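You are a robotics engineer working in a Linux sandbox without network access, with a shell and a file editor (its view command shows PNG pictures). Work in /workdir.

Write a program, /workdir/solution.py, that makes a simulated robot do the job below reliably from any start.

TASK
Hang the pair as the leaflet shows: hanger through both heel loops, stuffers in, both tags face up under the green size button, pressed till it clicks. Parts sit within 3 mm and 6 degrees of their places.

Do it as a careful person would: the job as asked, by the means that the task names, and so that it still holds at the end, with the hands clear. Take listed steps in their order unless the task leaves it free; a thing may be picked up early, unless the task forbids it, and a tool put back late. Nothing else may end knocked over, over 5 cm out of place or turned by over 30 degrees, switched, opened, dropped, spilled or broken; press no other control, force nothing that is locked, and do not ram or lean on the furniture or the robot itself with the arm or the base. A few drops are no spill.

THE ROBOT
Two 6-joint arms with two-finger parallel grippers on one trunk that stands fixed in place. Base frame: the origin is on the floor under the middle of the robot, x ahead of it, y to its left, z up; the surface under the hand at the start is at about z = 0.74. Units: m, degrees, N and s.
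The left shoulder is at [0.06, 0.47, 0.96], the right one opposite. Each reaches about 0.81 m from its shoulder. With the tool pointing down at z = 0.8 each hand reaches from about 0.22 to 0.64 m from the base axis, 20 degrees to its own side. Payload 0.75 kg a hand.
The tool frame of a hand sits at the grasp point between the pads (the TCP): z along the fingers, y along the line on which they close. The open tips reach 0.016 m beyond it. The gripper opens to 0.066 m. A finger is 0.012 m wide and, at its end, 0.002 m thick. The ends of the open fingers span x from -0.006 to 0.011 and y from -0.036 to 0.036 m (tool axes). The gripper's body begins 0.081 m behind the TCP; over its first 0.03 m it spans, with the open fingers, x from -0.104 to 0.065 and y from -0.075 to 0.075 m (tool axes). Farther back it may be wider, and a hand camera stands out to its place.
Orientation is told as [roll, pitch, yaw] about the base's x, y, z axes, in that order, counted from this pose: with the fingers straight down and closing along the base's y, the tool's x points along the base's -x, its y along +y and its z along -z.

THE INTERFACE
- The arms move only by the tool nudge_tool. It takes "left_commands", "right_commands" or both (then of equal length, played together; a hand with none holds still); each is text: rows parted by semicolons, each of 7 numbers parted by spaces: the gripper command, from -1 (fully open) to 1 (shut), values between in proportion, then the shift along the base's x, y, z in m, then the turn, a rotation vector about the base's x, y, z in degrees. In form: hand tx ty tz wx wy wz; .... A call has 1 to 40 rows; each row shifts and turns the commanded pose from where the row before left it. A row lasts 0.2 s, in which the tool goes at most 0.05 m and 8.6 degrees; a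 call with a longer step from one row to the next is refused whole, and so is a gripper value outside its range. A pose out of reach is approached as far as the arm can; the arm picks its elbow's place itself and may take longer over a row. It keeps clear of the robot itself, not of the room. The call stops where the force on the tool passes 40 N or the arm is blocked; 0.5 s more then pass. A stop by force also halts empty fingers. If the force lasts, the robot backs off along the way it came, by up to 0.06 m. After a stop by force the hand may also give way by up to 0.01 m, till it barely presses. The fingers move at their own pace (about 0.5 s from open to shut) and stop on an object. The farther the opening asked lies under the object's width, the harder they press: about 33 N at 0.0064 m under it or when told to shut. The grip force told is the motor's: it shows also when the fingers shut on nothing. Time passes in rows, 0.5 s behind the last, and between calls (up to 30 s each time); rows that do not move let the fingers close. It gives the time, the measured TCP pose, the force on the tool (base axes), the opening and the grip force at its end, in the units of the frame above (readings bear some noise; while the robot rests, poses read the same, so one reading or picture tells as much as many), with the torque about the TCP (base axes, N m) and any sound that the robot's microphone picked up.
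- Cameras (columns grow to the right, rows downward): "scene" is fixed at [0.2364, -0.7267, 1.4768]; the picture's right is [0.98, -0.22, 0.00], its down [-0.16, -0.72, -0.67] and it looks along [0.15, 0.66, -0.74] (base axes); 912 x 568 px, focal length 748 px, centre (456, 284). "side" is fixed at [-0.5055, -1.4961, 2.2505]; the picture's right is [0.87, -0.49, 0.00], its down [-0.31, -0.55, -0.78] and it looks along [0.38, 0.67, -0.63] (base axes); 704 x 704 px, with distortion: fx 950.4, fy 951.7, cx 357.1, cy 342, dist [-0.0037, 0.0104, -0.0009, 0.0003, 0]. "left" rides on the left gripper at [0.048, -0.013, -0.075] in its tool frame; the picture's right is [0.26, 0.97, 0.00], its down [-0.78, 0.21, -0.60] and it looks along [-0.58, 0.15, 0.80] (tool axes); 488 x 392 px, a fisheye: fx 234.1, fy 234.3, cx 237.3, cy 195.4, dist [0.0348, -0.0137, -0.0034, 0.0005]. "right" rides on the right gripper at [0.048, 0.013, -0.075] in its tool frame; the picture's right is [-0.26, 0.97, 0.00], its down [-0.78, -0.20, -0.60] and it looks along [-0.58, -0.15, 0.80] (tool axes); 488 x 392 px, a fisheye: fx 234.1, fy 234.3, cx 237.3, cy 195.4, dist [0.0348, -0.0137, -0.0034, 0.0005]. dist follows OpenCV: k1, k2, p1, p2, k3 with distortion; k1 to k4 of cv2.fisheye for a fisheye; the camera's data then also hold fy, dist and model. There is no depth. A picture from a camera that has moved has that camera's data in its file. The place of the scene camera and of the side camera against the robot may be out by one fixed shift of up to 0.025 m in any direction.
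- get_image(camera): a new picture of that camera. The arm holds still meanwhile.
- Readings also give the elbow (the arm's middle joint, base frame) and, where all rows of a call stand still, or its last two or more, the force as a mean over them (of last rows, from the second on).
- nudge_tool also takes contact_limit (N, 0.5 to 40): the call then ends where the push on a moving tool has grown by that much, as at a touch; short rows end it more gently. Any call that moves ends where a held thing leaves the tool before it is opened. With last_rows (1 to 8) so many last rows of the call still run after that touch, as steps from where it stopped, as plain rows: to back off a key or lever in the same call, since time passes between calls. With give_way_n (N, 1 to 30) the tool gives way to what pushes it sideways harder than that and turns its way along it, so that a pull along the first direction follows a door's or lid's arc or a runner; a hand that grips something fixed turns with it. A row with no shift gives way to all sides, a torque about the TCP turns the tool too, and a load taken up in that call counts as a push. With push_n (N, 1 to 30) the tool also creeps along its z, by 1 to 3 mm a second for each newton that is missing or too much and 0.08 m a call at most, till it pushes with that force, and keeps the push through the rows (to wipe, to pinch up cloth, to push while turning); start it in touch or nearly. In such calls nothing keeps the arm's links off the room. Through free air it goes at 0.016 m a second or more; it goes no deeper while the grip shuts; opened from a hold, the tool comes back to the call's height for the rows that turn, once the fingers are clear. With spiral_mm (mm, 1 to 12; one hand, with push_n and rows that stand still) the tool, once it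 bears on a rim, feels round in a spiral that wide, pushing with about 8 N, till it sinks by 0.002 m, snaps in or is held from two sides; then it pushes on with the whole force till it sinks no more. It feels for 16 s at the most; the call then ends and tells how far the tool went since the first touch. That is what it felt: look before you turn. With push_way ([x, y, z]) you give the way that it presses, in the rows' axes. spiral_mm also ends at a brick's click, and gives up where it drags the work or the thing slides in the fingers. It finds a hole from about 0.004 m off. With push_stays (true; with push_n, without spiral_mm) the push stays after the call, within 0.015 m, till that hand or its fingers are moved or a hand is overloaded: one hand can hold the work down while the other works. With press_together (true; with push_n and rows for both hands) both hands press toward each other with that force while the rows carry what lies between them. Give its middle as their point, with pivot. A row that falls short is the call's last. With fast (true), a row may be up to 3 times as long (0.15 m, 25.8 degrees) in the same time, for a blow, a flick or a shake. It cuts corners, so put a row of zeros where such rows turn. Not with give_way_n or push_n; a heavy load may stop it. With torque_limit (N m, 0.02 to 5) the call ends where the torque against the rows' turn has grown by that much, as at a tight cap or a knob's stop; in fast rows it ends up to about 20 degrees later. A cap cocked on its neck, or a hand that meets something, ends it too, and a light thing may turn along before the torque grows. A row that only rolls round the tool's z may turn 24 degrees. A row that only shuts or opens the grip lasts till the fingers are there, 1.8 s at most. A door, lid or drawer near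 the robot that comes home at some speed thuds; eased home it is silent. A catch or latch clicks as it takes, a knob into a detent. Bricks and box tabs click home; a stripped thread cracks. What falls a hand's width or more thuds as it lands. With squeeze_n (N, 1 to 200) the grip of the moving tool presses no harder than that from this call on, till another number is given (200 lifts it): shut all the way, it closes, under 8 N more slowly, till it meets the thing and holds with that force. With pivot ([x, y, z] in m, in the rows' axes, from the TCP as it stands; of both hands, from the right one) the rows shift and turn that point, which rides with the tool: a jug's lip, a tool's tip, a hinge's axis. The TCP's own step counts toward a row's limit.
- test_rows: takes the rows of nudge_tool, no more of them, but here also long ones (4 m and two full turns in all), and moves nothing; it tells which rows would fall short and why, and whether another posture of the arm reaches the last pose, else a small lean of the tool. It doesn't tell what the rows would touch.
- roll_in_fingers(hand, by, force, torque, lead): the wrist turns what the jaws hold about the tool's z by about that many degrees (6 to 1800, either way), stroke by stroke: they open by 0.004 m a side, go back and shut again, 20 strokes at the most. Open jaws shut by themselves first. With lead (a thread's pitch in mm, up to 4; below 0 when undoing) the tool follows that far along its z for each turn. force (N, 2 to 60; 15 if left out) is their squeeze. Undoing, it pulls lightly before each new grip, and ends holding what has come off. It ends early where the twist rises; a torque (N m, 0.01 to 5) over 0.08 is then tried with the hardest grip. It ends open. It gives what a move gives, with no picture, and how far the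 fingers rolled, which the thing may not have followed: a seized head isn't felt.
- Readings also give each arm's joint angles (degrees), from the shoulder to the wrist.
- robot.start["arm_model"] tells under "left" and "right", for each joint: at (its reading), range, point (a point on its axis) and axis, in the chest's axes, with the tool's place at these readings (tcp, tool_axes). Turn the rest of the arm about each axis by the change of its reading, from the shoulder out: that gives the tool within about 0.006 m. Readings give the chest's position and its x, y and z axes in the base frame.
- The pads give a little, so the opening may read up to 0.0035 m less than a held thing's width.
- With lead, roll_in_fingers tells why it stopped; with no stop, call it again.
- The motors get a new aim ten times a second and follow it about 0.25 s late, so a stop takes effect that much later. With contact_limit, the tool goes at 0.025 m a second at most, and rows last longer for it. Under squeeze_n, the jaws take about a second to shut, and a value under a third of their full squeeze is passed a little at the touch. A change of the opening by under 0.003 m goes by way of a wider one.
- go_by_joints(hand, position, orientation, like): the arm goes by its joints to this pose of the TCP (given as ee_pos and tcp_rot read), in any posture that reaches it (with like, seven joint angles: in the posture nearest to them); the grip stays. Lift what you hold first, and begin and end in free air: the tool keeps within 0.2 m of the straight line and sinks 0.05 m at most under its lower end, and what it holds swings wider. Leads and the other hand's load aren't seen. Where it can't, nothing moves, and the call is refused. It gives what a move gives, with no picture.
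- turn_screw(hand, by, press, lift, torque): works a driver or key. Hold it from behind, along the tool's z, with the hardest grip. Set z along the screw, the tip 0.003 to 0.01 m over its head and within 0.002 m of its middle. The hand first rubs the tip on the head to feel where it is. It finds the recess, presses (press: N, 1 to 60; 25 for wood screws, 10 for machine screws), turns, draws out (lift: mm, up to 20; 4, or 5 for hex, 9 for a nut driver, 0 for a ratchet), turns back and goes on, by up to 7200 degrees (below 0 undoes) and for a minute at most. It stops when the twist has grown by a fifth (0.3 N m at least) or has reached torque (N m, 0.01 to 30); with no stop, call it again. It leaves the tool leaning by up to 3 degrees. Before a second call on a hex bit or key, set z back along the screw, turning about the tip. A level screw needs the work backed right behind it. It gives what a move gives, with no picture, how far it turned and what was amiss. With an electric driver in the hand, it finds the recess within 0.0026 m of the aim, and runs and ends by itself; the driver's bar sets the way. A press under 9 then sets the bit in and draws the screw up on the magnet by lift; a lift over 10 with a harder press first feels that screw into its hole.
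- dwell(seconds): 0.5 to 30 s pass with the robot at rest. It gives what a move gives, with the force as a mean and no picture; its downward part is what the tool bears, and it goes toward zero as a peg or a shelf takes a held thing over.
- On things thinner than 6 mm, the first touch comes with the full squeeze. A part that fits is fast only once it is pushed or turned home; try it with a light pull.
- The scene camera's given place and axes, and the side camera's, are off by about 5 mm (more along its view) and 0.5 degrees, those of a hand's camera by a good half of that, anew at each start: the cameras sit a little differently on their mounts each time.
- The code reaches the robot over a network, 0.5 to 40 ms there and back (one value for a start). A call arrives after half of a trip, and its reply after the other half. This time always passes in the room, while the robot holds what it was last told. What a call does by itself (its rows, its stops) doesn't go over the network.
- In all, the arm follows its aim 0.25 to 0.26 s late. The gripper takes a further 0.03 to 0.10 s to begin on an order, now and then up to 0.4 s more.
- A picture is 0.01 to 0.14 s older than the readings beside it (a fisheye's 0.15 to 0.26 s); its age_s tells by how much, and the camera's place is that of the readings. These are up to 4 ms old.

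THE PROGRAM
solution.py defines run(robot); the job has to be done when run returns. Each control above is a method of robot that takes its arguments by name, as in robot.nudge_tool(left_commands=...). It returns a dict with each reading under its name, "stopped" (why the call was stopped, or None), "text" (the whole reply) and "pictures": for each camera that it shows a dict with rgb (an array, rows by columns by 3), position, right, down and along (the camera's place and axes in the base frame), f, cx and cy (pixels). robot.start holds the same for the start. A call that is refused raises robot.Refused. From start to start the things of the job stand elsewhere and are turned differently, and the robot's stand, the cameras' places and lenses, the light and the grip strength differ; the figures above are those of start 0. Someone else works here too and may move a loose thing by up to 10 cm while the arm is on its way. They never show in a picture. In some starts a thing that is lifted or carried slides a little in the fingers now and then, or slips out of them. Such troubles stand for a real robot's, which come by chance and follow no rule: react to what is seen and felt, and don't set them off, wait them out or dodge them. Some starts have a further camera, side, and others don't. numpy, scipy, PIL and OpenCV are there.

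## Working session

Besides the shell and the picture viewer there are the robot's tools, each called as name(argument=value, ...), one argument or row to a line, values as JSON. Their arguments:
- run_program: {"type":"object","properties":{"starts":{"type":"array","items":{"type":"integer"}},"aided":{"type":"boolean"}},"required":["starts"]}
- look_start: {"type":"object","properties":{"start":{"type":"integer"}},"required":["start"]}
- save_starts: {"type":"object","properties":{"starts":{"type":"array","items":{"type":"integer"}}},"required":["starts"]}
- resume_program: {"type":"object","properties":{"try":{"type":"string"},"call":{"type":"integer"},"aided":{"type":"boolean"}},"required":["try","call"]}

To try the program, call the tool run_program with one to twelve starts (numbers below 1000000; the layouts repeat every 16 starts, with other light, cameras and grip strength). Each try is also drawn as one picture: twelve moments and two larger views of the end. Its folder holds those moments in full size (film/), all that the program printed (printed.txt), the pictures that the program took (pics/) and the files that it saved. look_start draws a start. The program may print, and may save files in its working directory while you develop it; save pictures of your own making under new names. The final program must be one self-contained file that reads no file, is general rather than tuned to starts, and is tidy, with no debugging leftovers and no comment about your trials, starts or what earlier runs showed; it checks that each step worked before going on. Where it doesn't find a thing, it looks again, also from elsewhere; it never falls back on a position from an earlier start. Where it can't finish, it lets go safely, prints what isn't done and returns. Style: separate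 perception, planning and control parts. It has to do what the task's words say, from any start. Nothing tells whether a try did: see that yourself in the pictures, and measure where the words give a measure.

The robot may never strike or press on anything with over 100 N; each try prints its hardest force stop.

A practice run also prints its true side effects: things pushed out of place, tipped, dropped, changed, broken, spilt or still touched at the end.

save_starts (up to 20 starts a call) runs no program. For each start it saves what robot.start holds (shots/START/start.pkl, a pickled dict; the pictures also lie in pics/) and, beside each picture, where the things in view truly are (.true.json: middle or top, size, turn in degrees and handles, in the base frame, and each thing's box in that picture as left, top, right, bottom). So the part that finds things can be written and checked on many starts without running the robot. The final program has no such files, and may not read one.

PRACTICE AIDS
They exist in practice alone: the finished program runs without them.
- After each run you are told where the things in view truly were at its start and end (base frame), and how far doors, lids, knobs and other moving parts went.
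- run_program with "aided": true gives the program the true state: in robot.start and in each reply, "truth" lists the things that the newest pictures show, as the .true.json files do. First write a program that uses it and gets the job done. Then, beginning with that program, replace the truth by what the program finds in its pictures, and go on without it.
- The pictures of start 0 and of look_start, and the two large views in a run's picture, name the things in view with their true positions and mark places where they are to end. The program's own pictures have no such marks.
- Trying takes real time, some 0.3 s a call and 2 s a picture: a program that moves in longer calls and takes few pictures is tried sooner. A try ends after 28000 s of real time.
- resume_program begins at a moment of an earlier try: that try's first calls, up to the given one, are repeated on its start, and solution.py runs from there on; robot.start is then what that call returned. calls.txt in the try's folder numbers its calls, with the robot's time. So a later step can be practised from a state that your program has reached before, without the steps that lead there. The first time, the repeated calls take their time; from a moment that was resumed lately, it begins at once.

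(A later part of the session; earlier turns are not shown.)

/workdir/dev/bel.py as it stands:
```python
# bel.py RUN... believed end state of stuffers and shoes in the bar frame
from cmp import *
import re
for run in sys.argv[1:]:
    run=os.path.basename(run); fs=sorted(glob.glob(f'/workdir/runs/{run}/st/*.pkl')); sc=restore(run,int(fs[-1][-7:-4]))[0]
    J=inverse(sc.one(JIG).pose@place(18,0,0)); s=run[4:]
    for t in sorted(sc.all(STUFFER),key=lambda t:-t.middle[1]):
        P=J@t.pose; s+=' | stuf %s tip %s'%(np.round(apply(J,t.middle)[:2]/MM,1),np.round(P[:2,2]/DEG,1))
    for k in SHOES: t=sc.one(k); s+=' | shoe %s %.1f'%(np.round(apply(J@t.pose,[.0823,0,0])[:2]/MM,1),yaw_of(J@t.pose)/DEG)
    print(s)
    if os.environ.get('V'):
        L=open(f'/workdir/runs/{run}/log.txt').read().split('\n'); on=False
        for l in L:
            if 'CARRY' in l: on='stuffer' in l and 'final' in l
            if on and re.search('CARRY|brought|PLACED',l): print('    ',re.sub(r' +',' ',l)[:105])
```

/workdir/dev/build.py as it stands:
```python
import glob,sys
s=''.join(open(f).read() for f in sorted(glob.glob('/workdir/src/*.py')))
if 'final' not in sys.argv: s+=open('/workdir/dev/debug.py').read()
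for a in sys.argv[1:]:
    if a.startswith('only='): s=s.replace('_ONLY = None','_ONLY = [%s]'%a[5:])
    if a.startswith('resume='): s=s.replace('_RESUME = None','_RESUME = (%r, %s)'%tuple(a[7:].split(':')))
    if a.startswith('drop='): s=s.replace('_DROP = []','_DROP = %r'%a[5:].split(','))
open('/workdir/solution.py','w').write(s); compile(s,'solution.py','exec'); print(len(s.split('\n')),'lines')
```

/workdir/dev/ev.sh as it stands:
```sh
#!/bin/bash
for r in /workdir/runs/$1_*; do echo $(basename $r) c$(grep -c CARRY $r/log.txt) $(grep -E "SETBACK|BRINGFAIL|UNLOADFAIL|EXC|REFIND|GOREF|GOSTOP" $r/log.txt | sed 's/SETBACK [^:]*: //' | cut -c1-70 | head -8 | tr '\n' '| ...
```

run_program(
  starts=[1059,1060,1061,1062,1063,1064,1065,1066,1067,1068,1069,1070],
)

```text
start 1059: the program ran to its end; ended at 482 s after 337 calls; force stops 0; side effects: none; picture: runs/040_start1059/film.png
truly, at the start (base frame, m): studded hanger middle [0.274, 0.126, 0.771], turned -76.0 degrees; kraft tag middle [0.307, 0.031, 0.763], turned -76.0 degrees; barcode tag middle [0.323, -0.032, 0.763], turned -76.0 degrees; light blue trainer middle [0.317, -0.45, 0.782], turned 141.0 degrees; pulp stuffer middle [0.258, -0.247, 0.772], turned -166.0 degrees; light blue trainer middle [0.444, -0.236, 0.782], turned -170.0 degrees; pulp stuffer middle [0.627, -0.23, 0.772], turned -171.0 degrees; green size button middle [0.513, 0.097, 0.748], turned -137.0 degrees; tag rest middle [0.299, 0.065, 0.751], turned -76.0 degrees; shoe strap middle [0.311, -0.457, 0.802], turned to -0.0 degrees (shut 0.0, open 110.0); yellow size button middle [0.47, 0.12, 0.748], turned -90.0 degrees; shoe strap middle [0.446, -0.245, 0.802], turned to -0.0 degrees (shut 0.0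, open 110.0); red size button middle [0.51, 0.18, 0.748], turned -90.0 degrees; leaflet middle [0.785, -0.226, 0.873], turned -95.0 degrees
truly, at the end (base frame, m): studded hanger middle [0.356, -0.151, 0.819], turned -90.0 degrees; kraft tag middle [0.354, -0.131, 0.815], turned 180.0 degrees; barcode tag middle [0.354, -0.171, 0.816], turned 0.0 degrees; light blue trainer middle [0.483, -0.107, 0.782], turned -89.0 degrees; pulp stuffer middle [0.448, -0.106, 0.795], turned -90.0 degrees; light blue trainer middle [0.482, -0.193, 0.782], turned -89.0 degrees; pulp stuffer middle [0.447, -0.194, 0.795], turned -90.0 degrees; green size button middle [0.354, -0.151, 0.825], turned 179.0 degrees; tag rest middle [0.299, 0.065, 0.751], turned -76.0 degrees
truly, parts that move: shoe strap turns from 0 (shut) to 110 (open) degrees: -0 at the start, -0 to -0 on the way, -0 at the end; shoe strap turns from 0 (shut) to 110 (open) degrees: -0 at the start, -0 to -0 on the way, -0 at the end; shoe strap turns from 0 (shut) to 110 (open) degrees: -0 at the start, -0 to -0 on the way, -0 at the end; shoe strap turns from 0 (shut) to 110 (open) degrees: -0 at the start, -0 to -0 on the way, -0 at the end; shoe strap turns from 0 (shut) to 110 (open) degrees: -0 at the start, -0 to -0 on the way, -0 at the end; shoe strap turns from 0 (shut) to 110 (open) degrees: -0 at the start, -0 to -0 on the way, -0 at the end; shoe strap turns from 0 (shut) to 110 (open) degrees: -0 at the start, -0 to -0 on the way, -0 at the end; shoe strap turns from 0 (shut) to 110 (open) degrees: -0 at the start, -0 to -0 on the way, -0 at the end
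The pair is hung.

start 1060: the program ran to its end; ended at 438 s after 303 calls; force stops 0; side effects: none; picture: runs/040_start1060/film.png
truly, at the start (base frame, m): studded hanger middle [0.282, 0.225, 0.771], turned -76.0 degrees; kraft tag middle [0.314, 0.13, 0.763], turned -76.0 degrees; barcode tag middle [0.33, 0.067, 0.763], turned -76.0 degrees; light blue trainer middle [0.34, -0.563, 0.782], turned 165.0 degrees; pulp stuffer middle [0.262, -0.032, 0.772], turned -166.0 degrees; light blue trainer middle [0.498, -0.072, 0.782], turned -119.0 degrees; pulp stuffer middle [0.42, -0.301, 0.772], turned 109.0 degrees; green size button middle [0.253, -0.252, 0.748], turned 40.0 degrees; tag rest middle [0.306, 0.164, 0.751], turned -76.0 degrees; yellow size button middle [0.47, 0.12, 0.748], turned -90.0 degrees; red size button middle [0.51, 0.18, 0.748], turned -90.0 degrees; shoe strap middle [0.506, -0.077, 0.802], turned to -0.0 degrees (shut 0.0, open 110.0)
truly, at the end (base frame, m): studded hanger middle [0.356, -0.149, 0.819], turned -91.0 degrees; kraft tag middle [0.355, -0.129, 0.815], turned 180.0 degrees; barcode tag middle [0.354, -0.168, 0.816], turned 0.0 degrees; light blue trainer middle [0.481, -0.108, 0.782], turned -90.0 degrees; pulp stuffer middle [0.448, -0.193, 0.795], turned -93.0 degrees; light blue trainer middle [0.482, -0.192, 0.782], turned -90.0 degrees; pulp stuffer middle [0.448, -0.106, 0.795], turned 89.0 degrees; green size button middle [0.354, -0.149, 0.825], turned 53.0 degrees; tag rest middle [0.306, 0.164, 0.751], turned -76.0 degrees
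truly, parts that move: shoe strap turns from 0 (shut) to 110 (open) degrees: -0 at the start, -0 to -0 on the way, -0 at the end; shoe strap turns from 0 (shut) to 110 (open) degrees: -0 at the start, -0 to -0 on the way, -0 at the end; shoe strap turns from 0 (shut) to 110 (open) degrees: -0 at the start, -0 to -0 on the way, -0 at the end; shoe strap turns from 0 (shut) to 110 (open) degrees: -0 at the start, -0 to -0 on the way, -0 at the end; shoe strap turns from 0 (shut) to 110 (open) degrees: -0 at the start, -0 to -0 on the way, -0 at the end; shoe strap turns from 0 (shut) to 110 (open) degrees: -0 at the start, -0 to -0 on the way, -0 at the end; shoe strap turns from 0 (shut) to 110 (open) degrees: -0 at the start, -0 to -0 on the way, -0 at the end; shoe strap turns from 0 (shut) to 110 (open) degrees: -0 at the start, -0 to -0 on the way, -0 at the end
The pair is hung.

start 1061: the program ran to its end; ended at 491 s after 327 calls; force stops 0; side effects: none; picture: runs/040_start1061/film.png
truly, at the start (base frame, m): studded hanger middle [0.406, 0.348, 0.771], turned -97.0 degrees; kraft tag middle [0.403, 0.247, 0.763], turned -97.0 degrees; barcode tag middle [0.395, 0.183, 0.763], turned -97.0 degrees; light blue trainer middle [0.515, -0.291, 0.782], turned 85.0 degrees; pulp stuffer middle [0.439, -0.128, 0.772], turned 74.0 degrees; light blue trainer middle [0.656, 0.036, 0.782], turned -61.0 degrees; pulp stuffer middle [0.445, -0.192, 0.772], turned -86.0 degrees; green size button middle [0.506, -0.124, 0.748], turned -66.0 degrees; tag rest middle [0.407, 0.282, 0.751], turned -97.0 degrees; shoe strap middle [0.506, -0.291, 0.802], turned to -0.0 degrees (shut 0.0, open 110.0)
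truly, at the end (base frame, m): studded hanger middle [0.456, 0.0, 0.819], turned -90.0 degrees; kraft tag middle [0.454, 0.021, 0.815], turned -179.0 degrees; barcode tag middle [0.455, -0.02, 0.816], turned 1.0 degrees; light blue trainer middle [0.582, 0.043, 0.782], turned -89.0 degrees; pulp stuffer middle [0.547, 0.045, 0.795], turned 90.0 degrees; light blue trainer middle [0.582, -0.042, 0.782], turned -90.0 degrees; pulp stuffer middle [0.548, -0.043, 0.795], turned -90.0 degrees; green size button middle [0.455, 0.0, 0.825], turned -66.0 degrees; tag rest middle [0.407, 0.282, 0.751], turned -97.0 degrees
truly, parts that move: shoe strap turns from 0 (shut) to 110 (open) degrees: -0 at the start, -0 to -0 on the way, -0 at the end; shoe strap turns from 0 (shut) to 110 (open) degrees: -0 at the start, -0 to -0 on the way, -0 at the end; shoe strap turns from 0 (shut) to 110 (open) degrees: -0 at the start, -0 to -0 on the way, -0 at the end; shoe strap turns from 0 (shut) to 110 (open) degrees: -0 at the start, -0 to -0 on the way, -0 at the end; shoe strap turns from 0 (shut) to 110 (open) degrees: -0 at the start, -0 to -0 on the way, -0 at the end; shoe strap turns from 0 (shut) to 110 (open) degrees: -0 at the start, -0 to -0 on the way, -0 at the end; shoe strap turns from 0 (shut) to 110 (open) degrees: -0 at the start, -0 to -0 on the way, -0 at the end; shoe strap turns from 0 (shut) to 110 (open) degrees: -0 at the start, -0 to -0 on the way, -0 at the end
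The pair is hung.

start 1062: the program ran to its end; ended at 393 s after 268 calls; force stops 0; side effects: none; picture: runs/040_start1062/film.png
truly, at the start (base frame, m): studded hanger middle [0.3, 0.268, 0.771], turned -101.0 degrees; kraft tag middle [0.289, 0.168, 0.763], turned -101.0 degrees; barcode tag middle [0.276, 0.104, 0.763], turned -101.0 degrees; light blue trainer middle [0.296, -0.459, 0.782], turned -135.0 degrees; pulp stuffer middle [0.318, 0.003, 0.772], turned -83.0 degrees; light blue trainer middle [0.347, -0.254, 0.782], turned -74.0 degrees; pulp stuffer middle [0.485, -0.256, 0.772], turned 37.0 degrees; green size button middle [0.387, 0.233, 0.748], turned 85.0 degrees; shoe strap middle [0.356, -0.251, 0.802], turned to -0.0 degrees (shut 0.0, open 110.0); tag rest middle [0.296, 0.202, 0.751], turned -101.0 degrees; yellow size button middle [0.42, 0.17, 0.748], turned -90.0 degrees; red size button middle [0.46, 0.23, 0.748], turned -90.0 degrees; leaflet middle [0.67, -0.139, 0.873], turned -103.0 degrees; shoe strap middle [0.303, -0.465, 0.802], turned to -0.0 degrees (shut 0.0, open 110.0)
truly, at the end (base frame, m): studded hanger middle [0.306, -0.101, 0.819], turned -89.0 degrees; kraft tag middle [0.305, -0.08, 0.815], turned 180.0 degrees; barcode tag middle [0.305, -0.121, 0.816], turned 0.0 degrees; light blue trainer middle [0.432, -0.056, 0.782], turned -89.0 degrees; pulp stuffer middle [0.398, -0.055, 0.795], turned -90.0 degrees; light blue trainer middle [0.431, -0.144, 0.782], turned -89.0 degrees; pulp stuffer middle [0.397, -0.145, 0.795], turned 90.0 degrees; green size button middle [0.304, -0.101, 0.825], turned 143.0 degrees; tag rest middle [0.296, 0.202, 0.751], turned -101.0 degrees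; shoe strap middle [0.441, -0.144, 0.802], turned to -0.0 degrees (shut 0.0, open 110.0); yellow size button middle [0.42, 0.17, 0.748], turned -90.0 degrees; red size button middle [0.46, 0.23, 0.748], turned -90.0 degrees
truly, parts that move: shoe strap turns from 0 (shut) to 110 (open) degrees: -0 at the start, -0 to -0 on the way, -0 at the end; shoe strap turns from 0 (shut) to 110 (open) degrees: -0 at the start, -0 to -0 on the way, -0 at the end; shoe strap turns from 0 (shut) to 110 (open) degrees: -0 at the start, -0 to -0 on the way, -0 at the end; shoe strap turns from 0 (shut) to 110 (open) degrees: -0 at the start, -0 to -0 on the way, -0 at the end; shoe strap turns from 0 (shut) to 110 (open) degrees: -0 at the start, -0 to -0 on the way, -0 at the end; shoe strap turns from 0 (shut) to 110 (open) degrees: -0 at the start, -0 to -0 on the way, -0 at the end; shoe strap turns from 0 (shut) to 110 (open) degrees: -0 at the start, -0 to -0 on the way, -0 at the end; shoe strap turns from 0 (shut) to 110 (open) degrees: -0 at the start, -0 to -0 on the way, -0 at the end
The pair is hung.

start 1063: the program ran to its end; ended at 434 s after 283 calls; force stops 0; side effects: none; picture: runs/040_start1063/film.png
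truly, at the start (base frame, m): studded hanger middle [0.309, 0.47, 0.771], turned -101.0 degrees; kraft tag middle [0.299, 0.37, 0.763], turned -101.0 degrees; barcode tag middle [0.288, 0.306, 0.763], turned -101.0 degrees; light blue trainer middle [0.503, -0.214, 0.782], turned -97.0 degrees; pulp stuffer middle [0.31, -0.057, 0.772], turned 23.0 degrees; light blue trainer middle [0.517, -0.041, 0.782], turned -153.0 degrees; pulp stuffer middle [0.381, -0.311, 0.772], turned -45.0 degrees; green size button middle [0.306, 0.149, 0.748], turned 10.0 degrees; yellow size button middle [0.47, 0.32, 0.748], turned -90.0 degrees; red size button middle [0.51, 0.38, 0.748], turned -90.0 degrees; tag rest middle [0.306, 0.404, 0.751], turned -101.0 degrees; shoe strap middle [0.521, -0.049, 0.802], turned to -0.0 degrees (shut 0.0, open 110.0); shoe strap middle [0.513, -0.215, 0.802], turned to -0.0 degrees (shut 0.0, open 110.0)
truly, at the end (base frame, m): studded hanger middle [0.356, 0.049, 0.819], turned -90.0 degrees; kraft tag middle [0.355, 0.069, 0.815], turned 178.0 degrees; barcode tag middle [0.355, 0.029, 0.816], turned 0.0 degrees; light blue trainer middle [0.482, 0.094, 0.782], turned -90.0 degrees; pulp stuffer middle [0.447, 0.092, 0.795], turned 92.0 degrees; light blue trainer middle [0.482, 0.007, 0.782], turned -90.0 degrees; pulp stuffer middle [0.448, 0.006, 0.795], turned -91.0 degrees; green size button middle [0.354, 0.049, 0.825], turned 4.0 degrees; tag rest middle [0.306, 0.404, 0.751], turned -101.0 degrees
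truly, parts that move: shoe strap turns from 0 (shut) to 110 (open) degrees: -0 at the start, -0 to -0 on the way, -0 at the end; shoe strap turns from 0 (shut) to 110 (open) degrees: -0 at the start, -0 to -0 on the way, -0 at the end; shoe strap turns from 0 (shut) to 110 (open) degrees: -0 at the start, -0 to -0 on the way, -0 at the end; shoe strap turns from 0 (shut) to 110 (open) degrees: -0 at the start, -0 to -0 on the way, -0 at the end; shoe strap turns from 0 (shut) to 110 (open) degrees: -0 at the start, -0 to -0 on the way, -0 at the end; shoe strap turns from 0 (shut) to 110 (open) degrees: -0 at the start, -0 to -0 on the way, -0 at the end; shoe strap turns from 0 (shut) to 110 (open) degrees: -0 at the start, -0 to -0 on the way, -0 at the end; shoe strap turns from 0 (shut) to 110 (open) degrees: -0 at the start, -0 to -0 on the way, -0 at the end
The pair is hung.

start 1064: the program ran to its end; ended at 393 s after 271 calls; force stops 0; side effects: none; picture: runs/040_start1064/film.png
truly, at the start (base frame, m): studded hanger middle [0.33, 0.369, 0.771], turned -88.0 degrees; kraft tag middle [0.342, 0.27, 0.763], turned -88.0 degrees; barcode tag middle [0.344, 0.205, 0.763], turned -88.0 degrees; light blue trainer middle [0.527, -0.42, 0.782], turned -2.0 degrees; pulp stuffer middle [0.44, -0.185, 0.772], turned -142.0 degrees; light blue trainer middle [0.267, -0.192, 0.782], turned -150.0 degrees; pulp stuffer middle [0.447, -0.394, 0.772], turned 60.0 degrees; green size button middle [0.306, 0.126, 0.748], turned -69.0 degrees; shoe strap middle [0.272, -0.2, 0.802], turned to -0.0 degrees (shut 0.0, open 110.0); yellow size button middle [0.42, 0.22, 0.748], turned -90.0 degrees; red size button middle [0.46, 0.28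, 0.748], turned -90.0 degrees; tag rest middle [0.341, 0.305, 0.751], turned -88.0 degrees; shoe strap middle [0.527, -0.411, 0.802], turned to -0.0 degrees (shut 0.0, open 110.0); leaflet middle [0.7, -0.082, 0.873], turned -97.0 degrees
truly, at the end (base frame, m): studded hanger middle [0.306, -0.05, 0.819], turned -90.0 degrees; kraft tag middle [0.304, -0.03, 0.815], turned 180.0 degrees; barcode tag middle [0.305, -0.07, 0.816], turned 0.0 degrees; light blue trainer middle [0.432, -0.007, 0.782], turned -89.0 degrees; pulp stuffer middle [0.398, -0.006, 0.795], turned -90.0 degrees; light blue trainer middle [0.432, -0.092, 0.782], turned -90.0 degrees; pulp stuffer middle [0.397, -0.093, 0.795], turned 88.0 degrees; green size button middle [0.305, -0.05, 0.825], turned -6.0 degrees; tag rest middle [0.341, 0.305, 0.751], turned -88.0 degrees; yellow size button middle [0.42, 0.22, 0.748], turned -90.0 degrees; shoe strap middle [0.442, -0.092, 0.802], turned to -0.0 degrees (shut 0.0, open 110.0); red size button middle [0.46, 0.28, 0.748], turned -90.0 degrees
truly, parts that move: shoe strap turns from 0 (shut) to 110 (open) degrees: -0 at the start, -0 to -0 on the way, -0 at the end; shoe strap turns from 0 (shut) to 110 (open) degrees: -0 at the start, -0 to -0 on the way, -0 at the end; shoe strap turns from 0 (shut) to 110 (open) degrees: -0 at the start, -0 to -0 on the way, -0 at the end; shoe strap turns from 0 (shut) to 110 (open) degrees: -0 at the start, -0 to -0 on the way, -0 at the end; shoe strap turns from 0 (shut) to 110 (open) degrees: -0 at the start, -0 to -0 on the way, -0 at the end; shoe strap turns from 0 (shut) to 110 (open) degrees: -0 at the start, -0 to -0 on the way, -0 at the end; shoe strap turns from 0 (shut) to 110 (open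) degrees: -0 at the start, -0 to -0 on the way, -0 at the end; shoe strap turns from 0 (shut) to 110 (open) degrees: -0 at the start, -0 to -0 on the way, -0 at the end
The pair is hung.

start 1065: the program ran to its end; ended at 572 s after 400 calls; force stops 0; side effects: none; picture: runs/040_start1065/film.png
truly, at the start (base frame, m): studded hanger middle [0.375, 0.263, 0.771], turned -92.0 degrees; kraft tag middle [0.38, 0.163, 0.763], turned -92.0 degrees; barcode tag middle [0.378, 0.098, 0.763], turned -92.0 degrees; light blue trainer middle [0.609, -0.344, 0.782], turned -124.0 degrees; pulp stuffer middle [0.394, 0.027, 0.772], turned -70.0 degrees; light blue trainer middle [0.529, -0.091, 0.782], turned -14.0 degrees; pulp stuffer middle [0.549, -0.48, 0.772], turned -27.0 degrees; green size button middle [0.422, -0.159, 0.748], turned -59.0 degrees; tag rest middle [0.382, 0.198, 0.751], turned -92.0 degrees; shoe strap middle [0.532, -0.082, 0.802], turned to -0.0 degrees (shut 0.0, open 110.0); yellow size button middle [0.52, 0.22, 0.748], turned -90.0 degrees; red size button middle [0.56, 0.28, 0.748], turned -90.0 degrees
truly, at the end (base frame, m): studded hanger middle [0.406, -0.051, 0.819], turned -90.0 degrees; kraft tag middle [0.405, -0.03, 0.815], turned 179.0 degrees; barcode tag middle [0.405, -0.071, 0.816], turned 0.0 degrees; light blue trainer middle [0.531, -0.007, 0.782], turned -91.0 degrees; pulp stuffer middle [0.496, -0.096, 0.795], turned -89.0 degrees; light blue trainer middle [0.532, -0.094, 0.782], turned -89.0 degrees; pulp stuffer middle [0.499, -0.006, 0.795], turned -92.0 degrees; green size button middle [0.404, -0.051, 0.825], turned -60.0 degrees; tag rest middle [0.382, 0.198, 0.751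], turned -92.0 degrees
truly, parts that move: shoe strap turns from 0 (shut) to 110 (open) degrees: -0 at the start, -0 to -0 on the way, -0 at the end; shoe strap turns from 0 (shut) to 110 (open) degrees: -0 at the start, -0 to -0 on the way, -0 at the end; shoe strap turns from 0 (shut) to 110 (open) degrees: -0 at the start, -0 to -0 on the way, -0 at the end; shoe strap turns from 0 (shut) to 110 (open) degrees: -0 at the start, -0 to -0 on the way, -0 at the end; shoe strap turns from 0 (shut) to 110 (open) degrees: -0 at the start, -0 to -0 on the way, -0 at the end; shoe strap turns from 0 (shut) to 110 (open) degrees: -0 at the start, -0 to -0 on the way, -0 at the end; shoe strap turns from 0 (shut) to 110 (open) degrees: -0 at the start, -0 to -0 on the way, -0 at the end; shoe strap turns from 0 (shut) to 110 (open) degrees: -0 at the start, -0 to -0 on the way, -0 at the end
The pair is hung.

start 1066: the program ran to its end; ended at 363 s after 243 calls; force stops 0; side effects: none; picture: runs/040_start1066/film.png
truly, at the start (base frame, m): studded hanger middle [0.352, 0.333, 0.771], turned -86.0 degrees; kraft tag middle [0.369, 0.234, 0.763], turned -86.0 degrees; barcode tag middle [0.374, 0.169, 0.763], turned -86.0 degrees; light blue trainer middle [0.52, -0.419, 0.782], turned -41.0 degrees; pulp stuffer middle [0.341, -0.311, 0.772], turned -10.0 degrees; light blue trainer middle [0.521, -0.207, 0.782], turned -157.0 degrees; pulp stuffer middle [0.31, -0.196, 0.772], turned -107.0 degrees; green size button middle [0.394, 0.076, 0.748], turned 32.0 degrees; shoe strap middle [0.524, -0.216, 0.802], turned to -0.0 degrees (shut 0.0, open 110.0); tag rest middle [0.366, 0.269, 0.751], turned -86.0 degrees; yellow size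 button middle [0.52, 0.22, 0.748], turned -90.0 degrees; shoe strap middle [0.526, -0.411, 0.802], turned to -0.0 degrees (shut 0.0, open 110.0)
truly, at the end (base frame, m): studded hanger middle [0.406, -0.05, 0.819], turned -90.0 degrees; kraft tag middle [0.405, -0.03, 0.815], turned -180.0 degrees; barcode tag middle [0.404, -0.07, 0.816], turned 1.0 degrees; light blue trainer middle [0.531, -0.007, 0.782], turned -89.0 degrees; pulp stuffer middle [0.497, -0.006, 0.795], turned -89.0 degrees; light blue trainer middle [0.532, -0.093, 0.782], turned -90.0 degrees; pulp stuffer middle [0.497, -0.094, 0.795], turned -89.0 degrees; green size button middle [0.405, -0.05, 0.825], turned 2.0 degrees; tag rest middle [0.366, 0.269, 0.751], turned -86.0 degrees
truly, parts that move: shoe strap turns from 0 (shut) to 110 (open) degrees: -0 at the start, -0 to -0 on the way, -0 at the end; shoe strap turns from 0 (shut) to 110 (open) degrees: -0 at the start, -0 to -0 on the way, -0 at the end; shoe strap turns from 0 (shut) to 110 (open) degrees: -0 at the start, -0 to -0 on the way, -0 at the end; shoe strap turns from 0 (shut) to 110 (open) degrees: -0 at the start, -0 to -0 on the way, -0 at the end; shoe strap turns from 0 (shut) to 110 (open) degrees: -0 at the start, -0 to -0 on the way, -0 at the end; shoe strap turns from 0 (shut) to 110 (open) degrees: -0 at the start, -0 to -0 on the way, -0 at the end; shoe strap turns from 0 (shut) to 110 (open) degrees: -0 at the start, -0 to -0 on the way, -0 at the end; shoe strap turns from 0 (shut) to 110 (open) degrees: -0 at the start, -0 to -0 on the way, -0 at the end
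The pair is hung.

start 1067: the program ran to its end; ended at 482 s after 339 calls; force stops 0; side effects: none; picture: runs/040_start1067/film.png
truly, at the start (base frame, m): studded hanger middle [0.363, 0.286, 0.771], turned -87.0 degrees; kraft tag middle [0.378, 0.187, 0.763], turned -87.0 degrees; barcode tag middle [0.382, 0.122, 0.763], turned -87.0 degrees; light blue trainer middle [0.476, -0.396, 0.782], turned -151.0 degrees; pulp stuffer middle [0.316, -0.022, 0.772], turned 121.0 degrees; light blue trainer middle [0.559, -0.127, 0.782], turned 41.0 degrees; pulp stuffer middle [0.408, -0.228, 0.772], turned 25.0 degrees; green size button middle [0.428, -0.107, 0.748], turned -78.0 degrees; tag rest middle [0.376, 0.222, 0.751], turned -87.0 degrees; yellow size button middle [0.47, 0.17, 0.748], turned -90.0 degrees; red size button middle [0.51, 0.23, 0.748], turned -90.0 degrees; shoe strap middle [0.553, -0.12, 0.802], turned to -0.0 degrees (shut 0.0, open 110.0)
truly, at the end (base frame, m): studded hanger middle [0.356, -0.099, 0.819], turned -91.0 degrees; kraft tag middle [0.355, -0.079, 0.815], turned 179.0 degrees; barcode tag middle [0.355, -0.119, 0.816], turned 1.0 degrees; light blue trainer middle [0.482, -0.057, 0.782], turned -90.0 degrees; pulp stuffer middle [0.448, -0.142, 0.795], turned 91.0 degrees; light blue trainer middle [0.482, -0.144, 0.782], turned -89.0 degrees; pulp stuffer middle [0.448, -0.056, 0.795], turned -90.0 degrees; green size button middle [0.354, -0.099, 0.825], turned -97.0 degrees; tag rest middle [0.376, 0.222, 0.751], turned -87.0 degrees
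truly, parts that move: shoe strap turns from 0 (shut) to 110 (open) degrees: -0 at the start, -0 to -0 on the way, -0 at the end; shoe strap turns from 0 (shut) to 110 (open) degrees: -0 at the start, -0 to -0 on the way, -0 at the end; shoe strap turns from 0 (shut) to 110 (open) degrees: -0 at the start, -0 to -0 on the way, -0 at the end; shoe strap turns from 0 (shut) to 110 (open) degrees: -0 at the start, -0 to -0 on the way, -0 at the end; shoe strap turns from 0 (shut) to 110 (open) degrees: -0 at the start, -0 to -0 on the way, -0 at the end; shoe strap turns from 0 (shut) to 110 (open) degrees: -0 at the start, -0 to -0 on the way, -0 at the end; shoe strap turns from 0 (shut) to 110 (open) degrees: -0 at the start, -0 to -0 on the way, -0 at the end; shoe strap turns from 0 (shut) to 110 (open) degrees: -0 at the start, -0 to -0 on the way, -0 at the end
The pair is hung.

start 1068: the program ran to its end; ended at 472 s after 323 calls; force stops 0; side effects: none; picture: runs/040_start1068/film.png
truly, at the start (base frame, m): studded hanger middle [0.37, 0.199, 0.771], turned -93.0 degrees; kraft tag middle [0.373, 0.098, 0.763], turned -93.0 degrees; barcode tag middle [0.369, 0.033, 0.763], turned -93.0 degrees; light blue trainer middle [0.463, -0.57, 0.782], turned -91.0 degrees; pulp stuffer middle [0.319, -0.16, 0.772], turned -74.0 degrees; light blue trainer middle [0.411, -0.328, 0.782], turned -71.0 degrees; pulp stuffer middle [0.577, -0.193, 0.772], turned 158.0 degrees; green size button middle [0.397, -0.057, 0.748], turned 164.0 degrees; tag rest middle [0.375, 0.133, 0.751], turned -93.0 degrees; shoe strap middle [0.42, -0.325, 0.802], turned to -0.0 degrees (shut 0.0, open 110.0); yellow size button middle [0.52, 0.07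, 0.748], turned -90.0 degrees; red size button middle [0.56, 0.13, 0.748], turned -90.0 degrees
truly, at the end (base frame, m): studded hanger middle [0.406, -0.199, 0.819], turned -90.0 degrees; kraft tag middle [0.405, -0.18, 0.815], turned 179.0 degrees; barcode tag middle [0.404, -0.22, 0.816], turned 1.0 degrees; light blue trainer middle [0.533, -0.156, 0.782], turned -89.0 degrees; pulp stuffer middle [0.498, -0.155, 0.795], turned -89.0 degrees; light blue trainer middle [0.532, -0.243, 0.782], turned -90.0 degrees; pulp stuffer middle [0.497, -0.241, 0.795], turned -92.0 degrees; green size button middle [0.405, -0.199, 0.825], turned 163.0 degrees; tag rest middle [0.375, 0.133, 0.751], turned -93.0 degrees
truly, parts that move: shoe strap turns from 0 (shut) to 110 (open) degrees: -0 at the start, -0 to -0 on the way, -0 at the end; shoe strap turns from 0 (shut) to 110 (open) degrees: -0 at the start, -0 to -0 on the way, -0 at the end; shoe strap turns from 0 (shut) to 110 (open) degrees: -0 at the start, -0 to -0 on the way, -0 at the end; shoe strap turns from 0 (shut) to 110 (open) degrees: -0 at the start, -0 to -0 on the way, -0 at the end; shoe strap turns from 0 (shut) to 110 (open) degrees: -0 at the start, -0 to -0 on the way, -0 at the end; shoe strap turns from 0 (shut) to 110 (open) degrees: -0 at the start, -0 to -0 on the way, -0 at the end; shoe strap turns from 0 (shut) to 110 (open) degrees: -0 at the start, -0 to -0 on the way, -0 at the end; shoe strap turns from 0 (shut) to 110 (open) degrees: -0 at the start, -0 to -0 on the way, -0 at the end
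The pair is hung.

start 1069: the program ran to its end; ended at 450 s after 293 calls; force stops 0; side effects: none; picture: runs/040_start1069/film.png
truly, at the start (base frame, m): studded hanger middle [0.4, 0.249, 0.771], turned -109.0 degrees; kraft tag middle [0.376, 0.151, 0.763], turned -109.0 degrees; barcode tag middle [0.354, 0.09, 0.763], turned -109.0 degrees; light blue trainer middle [0.543, -0.084, 0.782], turned 20.0 degrees; pulp stuffer middle [0.594, -0.326, 0.772], turned 7.0 degrees; light blue trainer middle [0.397, -0.308, 0.782], turned -93.0 degrees; pulp stuffer middle [0.386, -0.472, 0.772], turned -180.0 degrees; green size button middle [0.601, 0.277, 0.748], turned 95.0 degrees; shoe strap middle [0.406, -0.309, 0.802], turned to -0.0 degrees (shut 0.0, open 110.0); tag rest middle [0.387, 0.185, 0.751], turned -109.0 degrees; shoe strap middle [0.539, -0.075, 0.802], turned to -0.0 degrees (shut 0.0, open 110.0); yellow size button middle [0.52, 0.17, 0.748], turned -90.0 degrees; red size button middle [0.56, 0.23, 0.748], turned -90.0 degrees; leaflet middle [0.755, -0.136, 0.873], turned -95.0 degrees
truly, at the end (base frame, m): studded hanger middle [0.406, -0.101, 0.819], turned -90.0 degrees; kraft tag middle [0.404, -0.081, 0.815], turned 180.0 degrees; barcode tag middle [0.405, -0.121, 0.816], turned 2.0 degrees; light blue trainer middle [0.531, -0.056, 0.782], turned -90.0 degrees; pulp stuffer middle [0.496, -0.144, 0.795], turned -91.0 degrees; light blue trainer middle [0.532, -0.144, 0.782], turned -90.0 degrees; pulp stuffer middle [0.497, -0.055, 0.795], turned -90.0 degrees; green size button middle [0.404, -0.101, 0.825], turned 107.0 degrees; tag rest middle [0.387, 0.185, 0.751], turned -109.0 degrees
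truly, parts that move: shoe strap turns from 0 (shut) to 110 (open) degrees: -0 at the start, -0 to -0 on the way, -0 at the end; shoe strap turns from 0 (shut) to 110 (open) degrees: -0 at the start, -0 to -0 on the way, -0 at the end; shoe strap turns from 0 (shut) to 110 (open) degrees: -0 at the start, -0 to -0 on the way, -0 at the end; shoe strap turns from 0 (shut) to 110 (open) degrees: -0 at the start, -0 to -0 on the way, -0 at the end; shoe strap turns from 0 (shut) to 110 (open) degrees: -0 at the start, -0 to -0 on the way, -0 at the end; shoe strap turns from 0 (shut) to 110 (open) degrees: -0 at the start, -0 to -0 on the way, -0 at the end; shoe strap turns from 0 (shut) to 110 (open) degrees: -0 at the start, -0 to -0 on the way, -0 at the end; shoe strap turns from 0 (shut) to 110 (open) degrees: -0 at the start, -0 to -0 on the way, -0 at the end
The pair is hung.

start 1070: the program ran to its end; ended at 440 s after 297 calls; force stops 0; side effects: none; picture: runs/040_start1070/film.png
truly, at the start (base frame, m): studded hanger middle [0.354, 0.127, 0.771], turned -95.0 degrees; kraft tag middle [0.354, 0.027, 0.763], turned -95.0 degrees; barcode tag middle [0.348, -0.038, 0.763], turned -95.0 degrees; light blue trainer middle [0.555, -0.525, 0.782], turned -75.0 degrees; pulp stuffer middle [0.544, -0.038, 0.772], turned 25.0 degrees; light blue trainer middle [0.495, -0.404, 0.782], turned 88.0 degrees; pulp stuffer middle [0.358, -0.34, 0.772], turned -49.0 degrees; green size button middle [0.479, -0.12, 0.748], turned -49.0 degrees; shoe strap middle [0.485, -0.404, 0.802], turned to -0.0 degrees (shut 0.0, open 110.0); tag rest middle [0.357, 0.062, 0.751], turned -95.0 degrees; yellow size button middle [0.52, 0.12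, 0.748], turned -90.0 degrees; shoe strap middle [0.564, -0.523, 0.802], turned to -0.0 degrees (shut 0.0, open 110.0); red size button middle [0.56, 0.18, 0.748], turned -90.0 degrees
truly, at the end (base frame, m): studded hanger middle [0.406, -0.149, 0.819], turned -90.0 degrees; kraft tag middle [0.405, -0.13, 0.815], turned 180.0 degrees; barcode tag middle [0.404, -0.17, 0.816], turned 0.0 degrees; light blue trainer middle [0.533, -0.107, 0.782], turned -90.0 degrees; pulp stuffer middle [0.497, -0.191, 0.795], turned -91.0 degrees; light blue trainer middle [0.532, -0.193, 0.782], turned -90.0 degrees; pulp stuffer middle [0.498, -0.106, 0.795], turned -90.0 degrees; green size button middle [0.405, -0.149, 0.825], turned -48.0 degrees; tag rest middle [0.357, 0.062, 0.751], turned -95.0 degrees
truly, parts that move: shoe strap turns from 0 (shut) to 110 (open) degrees: -0 at the start, -0 to -0 on the way, -0 at the end; shoe strap turns from 0 (shut) to 110 (open) degrees: -0 at the start, -0 to -0 on the way, -0 at the end; shoe strap turns from 0 (shut) to 110 (open) degrees: -0 at the start, -0 to -0 on the way, -0 at the end; shoe strap turns from 0 (shut) to 110 (open) degrees: -0 at the start, -0 to -0 on the way, -0 at the end; shoe strap turns from 0 (shut) to 110 (open) degrees: -0 at the start, -0 to -0 on the way, -0 at the end; shoe strap turns from 0 (shut) to 110 (open) degrees: -0 at the start, -0 to -0 on the way, -0 at the end; shoe strap turns from 0 (shut) to 110 (open) degrees: -0 at the start, -0 to -0 on the way, -0 at the end; shoe strap turns from 0 (shut) to 110 (open) degrees: -0 at the start, -0 to -0 on the way, -0 at the end
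The pair is hung.
```

```bash
cd /workdir; dev/ev.sh 040; cd dev; python bel.py $(ls ../runs | grep "^040_") 2>&1 | cut -c1-160; cd ..; for r in runs/040_*; do echo $(basename $r) $(grep CARRY $r/log.txt | awk '{for(i=3;i<=NF;i++){if($i=="final"||$i=="aside"){printf "%s%s:%s ", substr($3,1,3),(i==6?substr($4,1,1):""),substr($i,1,1)}}}'); done
```

```text
040_start1059 c11 86.7 BRINGFAIL the right arm was stopped: stopped in row 13 (right| 87.6 the right shoe has slipped| 134.4 the right shoe has moved| 437.4 REFIND False| 482.2 END cpu 80 pics 132 cal
040_start1060 c10 437.5 END cpu 49 pics 118 cal
040_start1061 c11 349.3 REFIND False| 491.2 END cpu 59 pics 126 cal
040_start1062 c8 393.0 END cpu 39 pics 101 cal
040_start1063 c9 434.2 END cpu 48 pics 107 cal
040_start1064 c9 393.0 END cpu 44 pics 110 cal
040_start1065 c12 472.8 REFIND False| 571.5 END cpu 60 pics 140 cal
040_start1066 c8 362.8 END cpu 43 pics 95 call
040_start1067 c11 481.4 END cpu 47 pics 127 cal
040_start1068 c11 471.4 END cpu 46 pics 127 cal
040_start1069 c9 449.4 END cpu 49 pics 107 cal
040_start1070 c10 439.7 END cpu 45 pics 117 cal
start1059 | stuf [48. 44.] tip [1.4 1.4] | stuf [ 46.8 -43.7] tip [ 1.6 -2. ] | shoe [83.  42.1] 0.8 | shoe [ 82.1 -41.8] 0.5
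start1060 | stuf [48.1 43.8] tip [2.1 0. ] | stuf [ 47.7 -43.1] tip [ 1.7 -1.7] | shoe [81.7 41.7] 0.4 | shoe [ 81.8 -41.5] -0.1
start1061 | stuf [47.4 44.2] tip [2.2 2.6] | stuf [ 47.6 -43.3] tip [ 2.8 -2.1] | shoe [82.8 42.6] 0.8 | shoe [ 82.8 -41.4] -0.0
start1062 | stuf [48.3 45. ] tip [1.8 2.1] | stuf [ 46.7 -45.5] tip [ 2. -2.] | shoe [82.9 43.5] 0.6 | shoe [ 81.8 -43. ] 0.6
start1063 | stuf [47.3 42.4] tip [ 1.9 -2.1] | stuf [ 48.2 -43.5] tip [ 1.1 -1.7] | shoe [82. 44.] -0.0 | shoe [ 82.8 -41.6] -0.2
start1064 | stuf [48.7 43.9] tip [1.3 1.2] | stuf [ 46.9 -43.7] tip [ 1.6 -1.9] | shoe [83.2 42.2] 0.6 | shoe [ 82.7 -41.8] -0.4
start1065 | stuf [48.7 44.3] tip [2.4 3.4] | stuf [ 46.6 -46. ] tip [ 2.1 -1.9] | shoe [81.6 42.4] -0.4 | shoe [ 82.5 -43.6] 0.8
start1066 | stuf [47.2 44.1] tip [1.8 0.9] | stuf [ 47.  -43.6] tip [ 1.9 -2. ] | shoe [81.6 42.2] 0.5 | shoe [ 82.3 -42.6] 0.2
start1067 | stuf [47.7 44.4] tip [1.5 1. ] | stuf [ 48.  -41.6] tip [1.5 1.9] | shoe [82.6 42.6] 0.4 | shoe [ 82.8 -42.8] 0.3
start1068 | stuf [47.9 44.5] tip [1.5 2. ] | stuf [ 46.8 -40.8] tip [1.3 2.5] | shoe [83.2 43.4] 0.6 | shoe [ 82.1 -42.4] -0.0
start1069 | stuf [47.4 44.6] tip [2.2 1.7] | stuf [ 46.  -43.9] tip [ 2.5 -1.1] | shoe [81.6 43.5] -0.0 | shoe [ 82.  -43.1] 0.2
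start1070 | stuf [47.9 44. ] tip [1.2 2.1] | stuf [ 47.1 -41.7] tip [1.5 2.3] | shoe [83.2 42.5] -0.3 | shoe [ 81.9 -42.9] 0.2
040_start1059 han:f rigs:a rigs:a lefs:f rigs:f stu:f stu:a stu:f krat:f bart:f greb:f
040_start1060 han:a han:f rigs:a lefs:f rigs:f stu:f stu:f krat:f bart:f greb:f
040_start1061 han:f rigs:a lefs:a lefs:f rigs:f stu:a stu:f stu:f krat:f bart:f greb:f
040_start1062 han:f lefs:f rigs:f stu:f stu:f krat:f bart:f greb:f
040_start1063 han:f lefs:a lefs:f rigs:f stu:f stu:f krat:f bart:f greb:f
040_start1064 han:f lefs:f stu:a rigs:f stu:f stu:f krat:f bart:f greb:f
040_start1065 han:f rigs:a lefs:f lefs:f rigs:f stu:f stu:a stu:f stu:f krat:f bart:f greb:f
040_start1066 han:f lefs:f rigs:f stu:f stu:f krat:f bart:f greb:f
040_start1067 han:f rigs:a greb:a lefs:f stu:a rigs:f stu:f stu:f krat:f bart:f greb:f
040_start1068 han:a han:f stu:a lefs:f rigs:f stu:f stu:f krat:a krat:f bart:f greb:f
040_start1069 han:f lefs:f rigs:f stu:f stu:f krat:f bart:a bart:f greb:f
040_start1070 han:f stu:a greb:a lefs:f rigs:f stu:f stu:f krat:f bart:f greb:f
```

```bash
cd /workdir; python dev/build.py drop=hanger,stuffer,tag,button,shoe
```

```text
3041 lines
```

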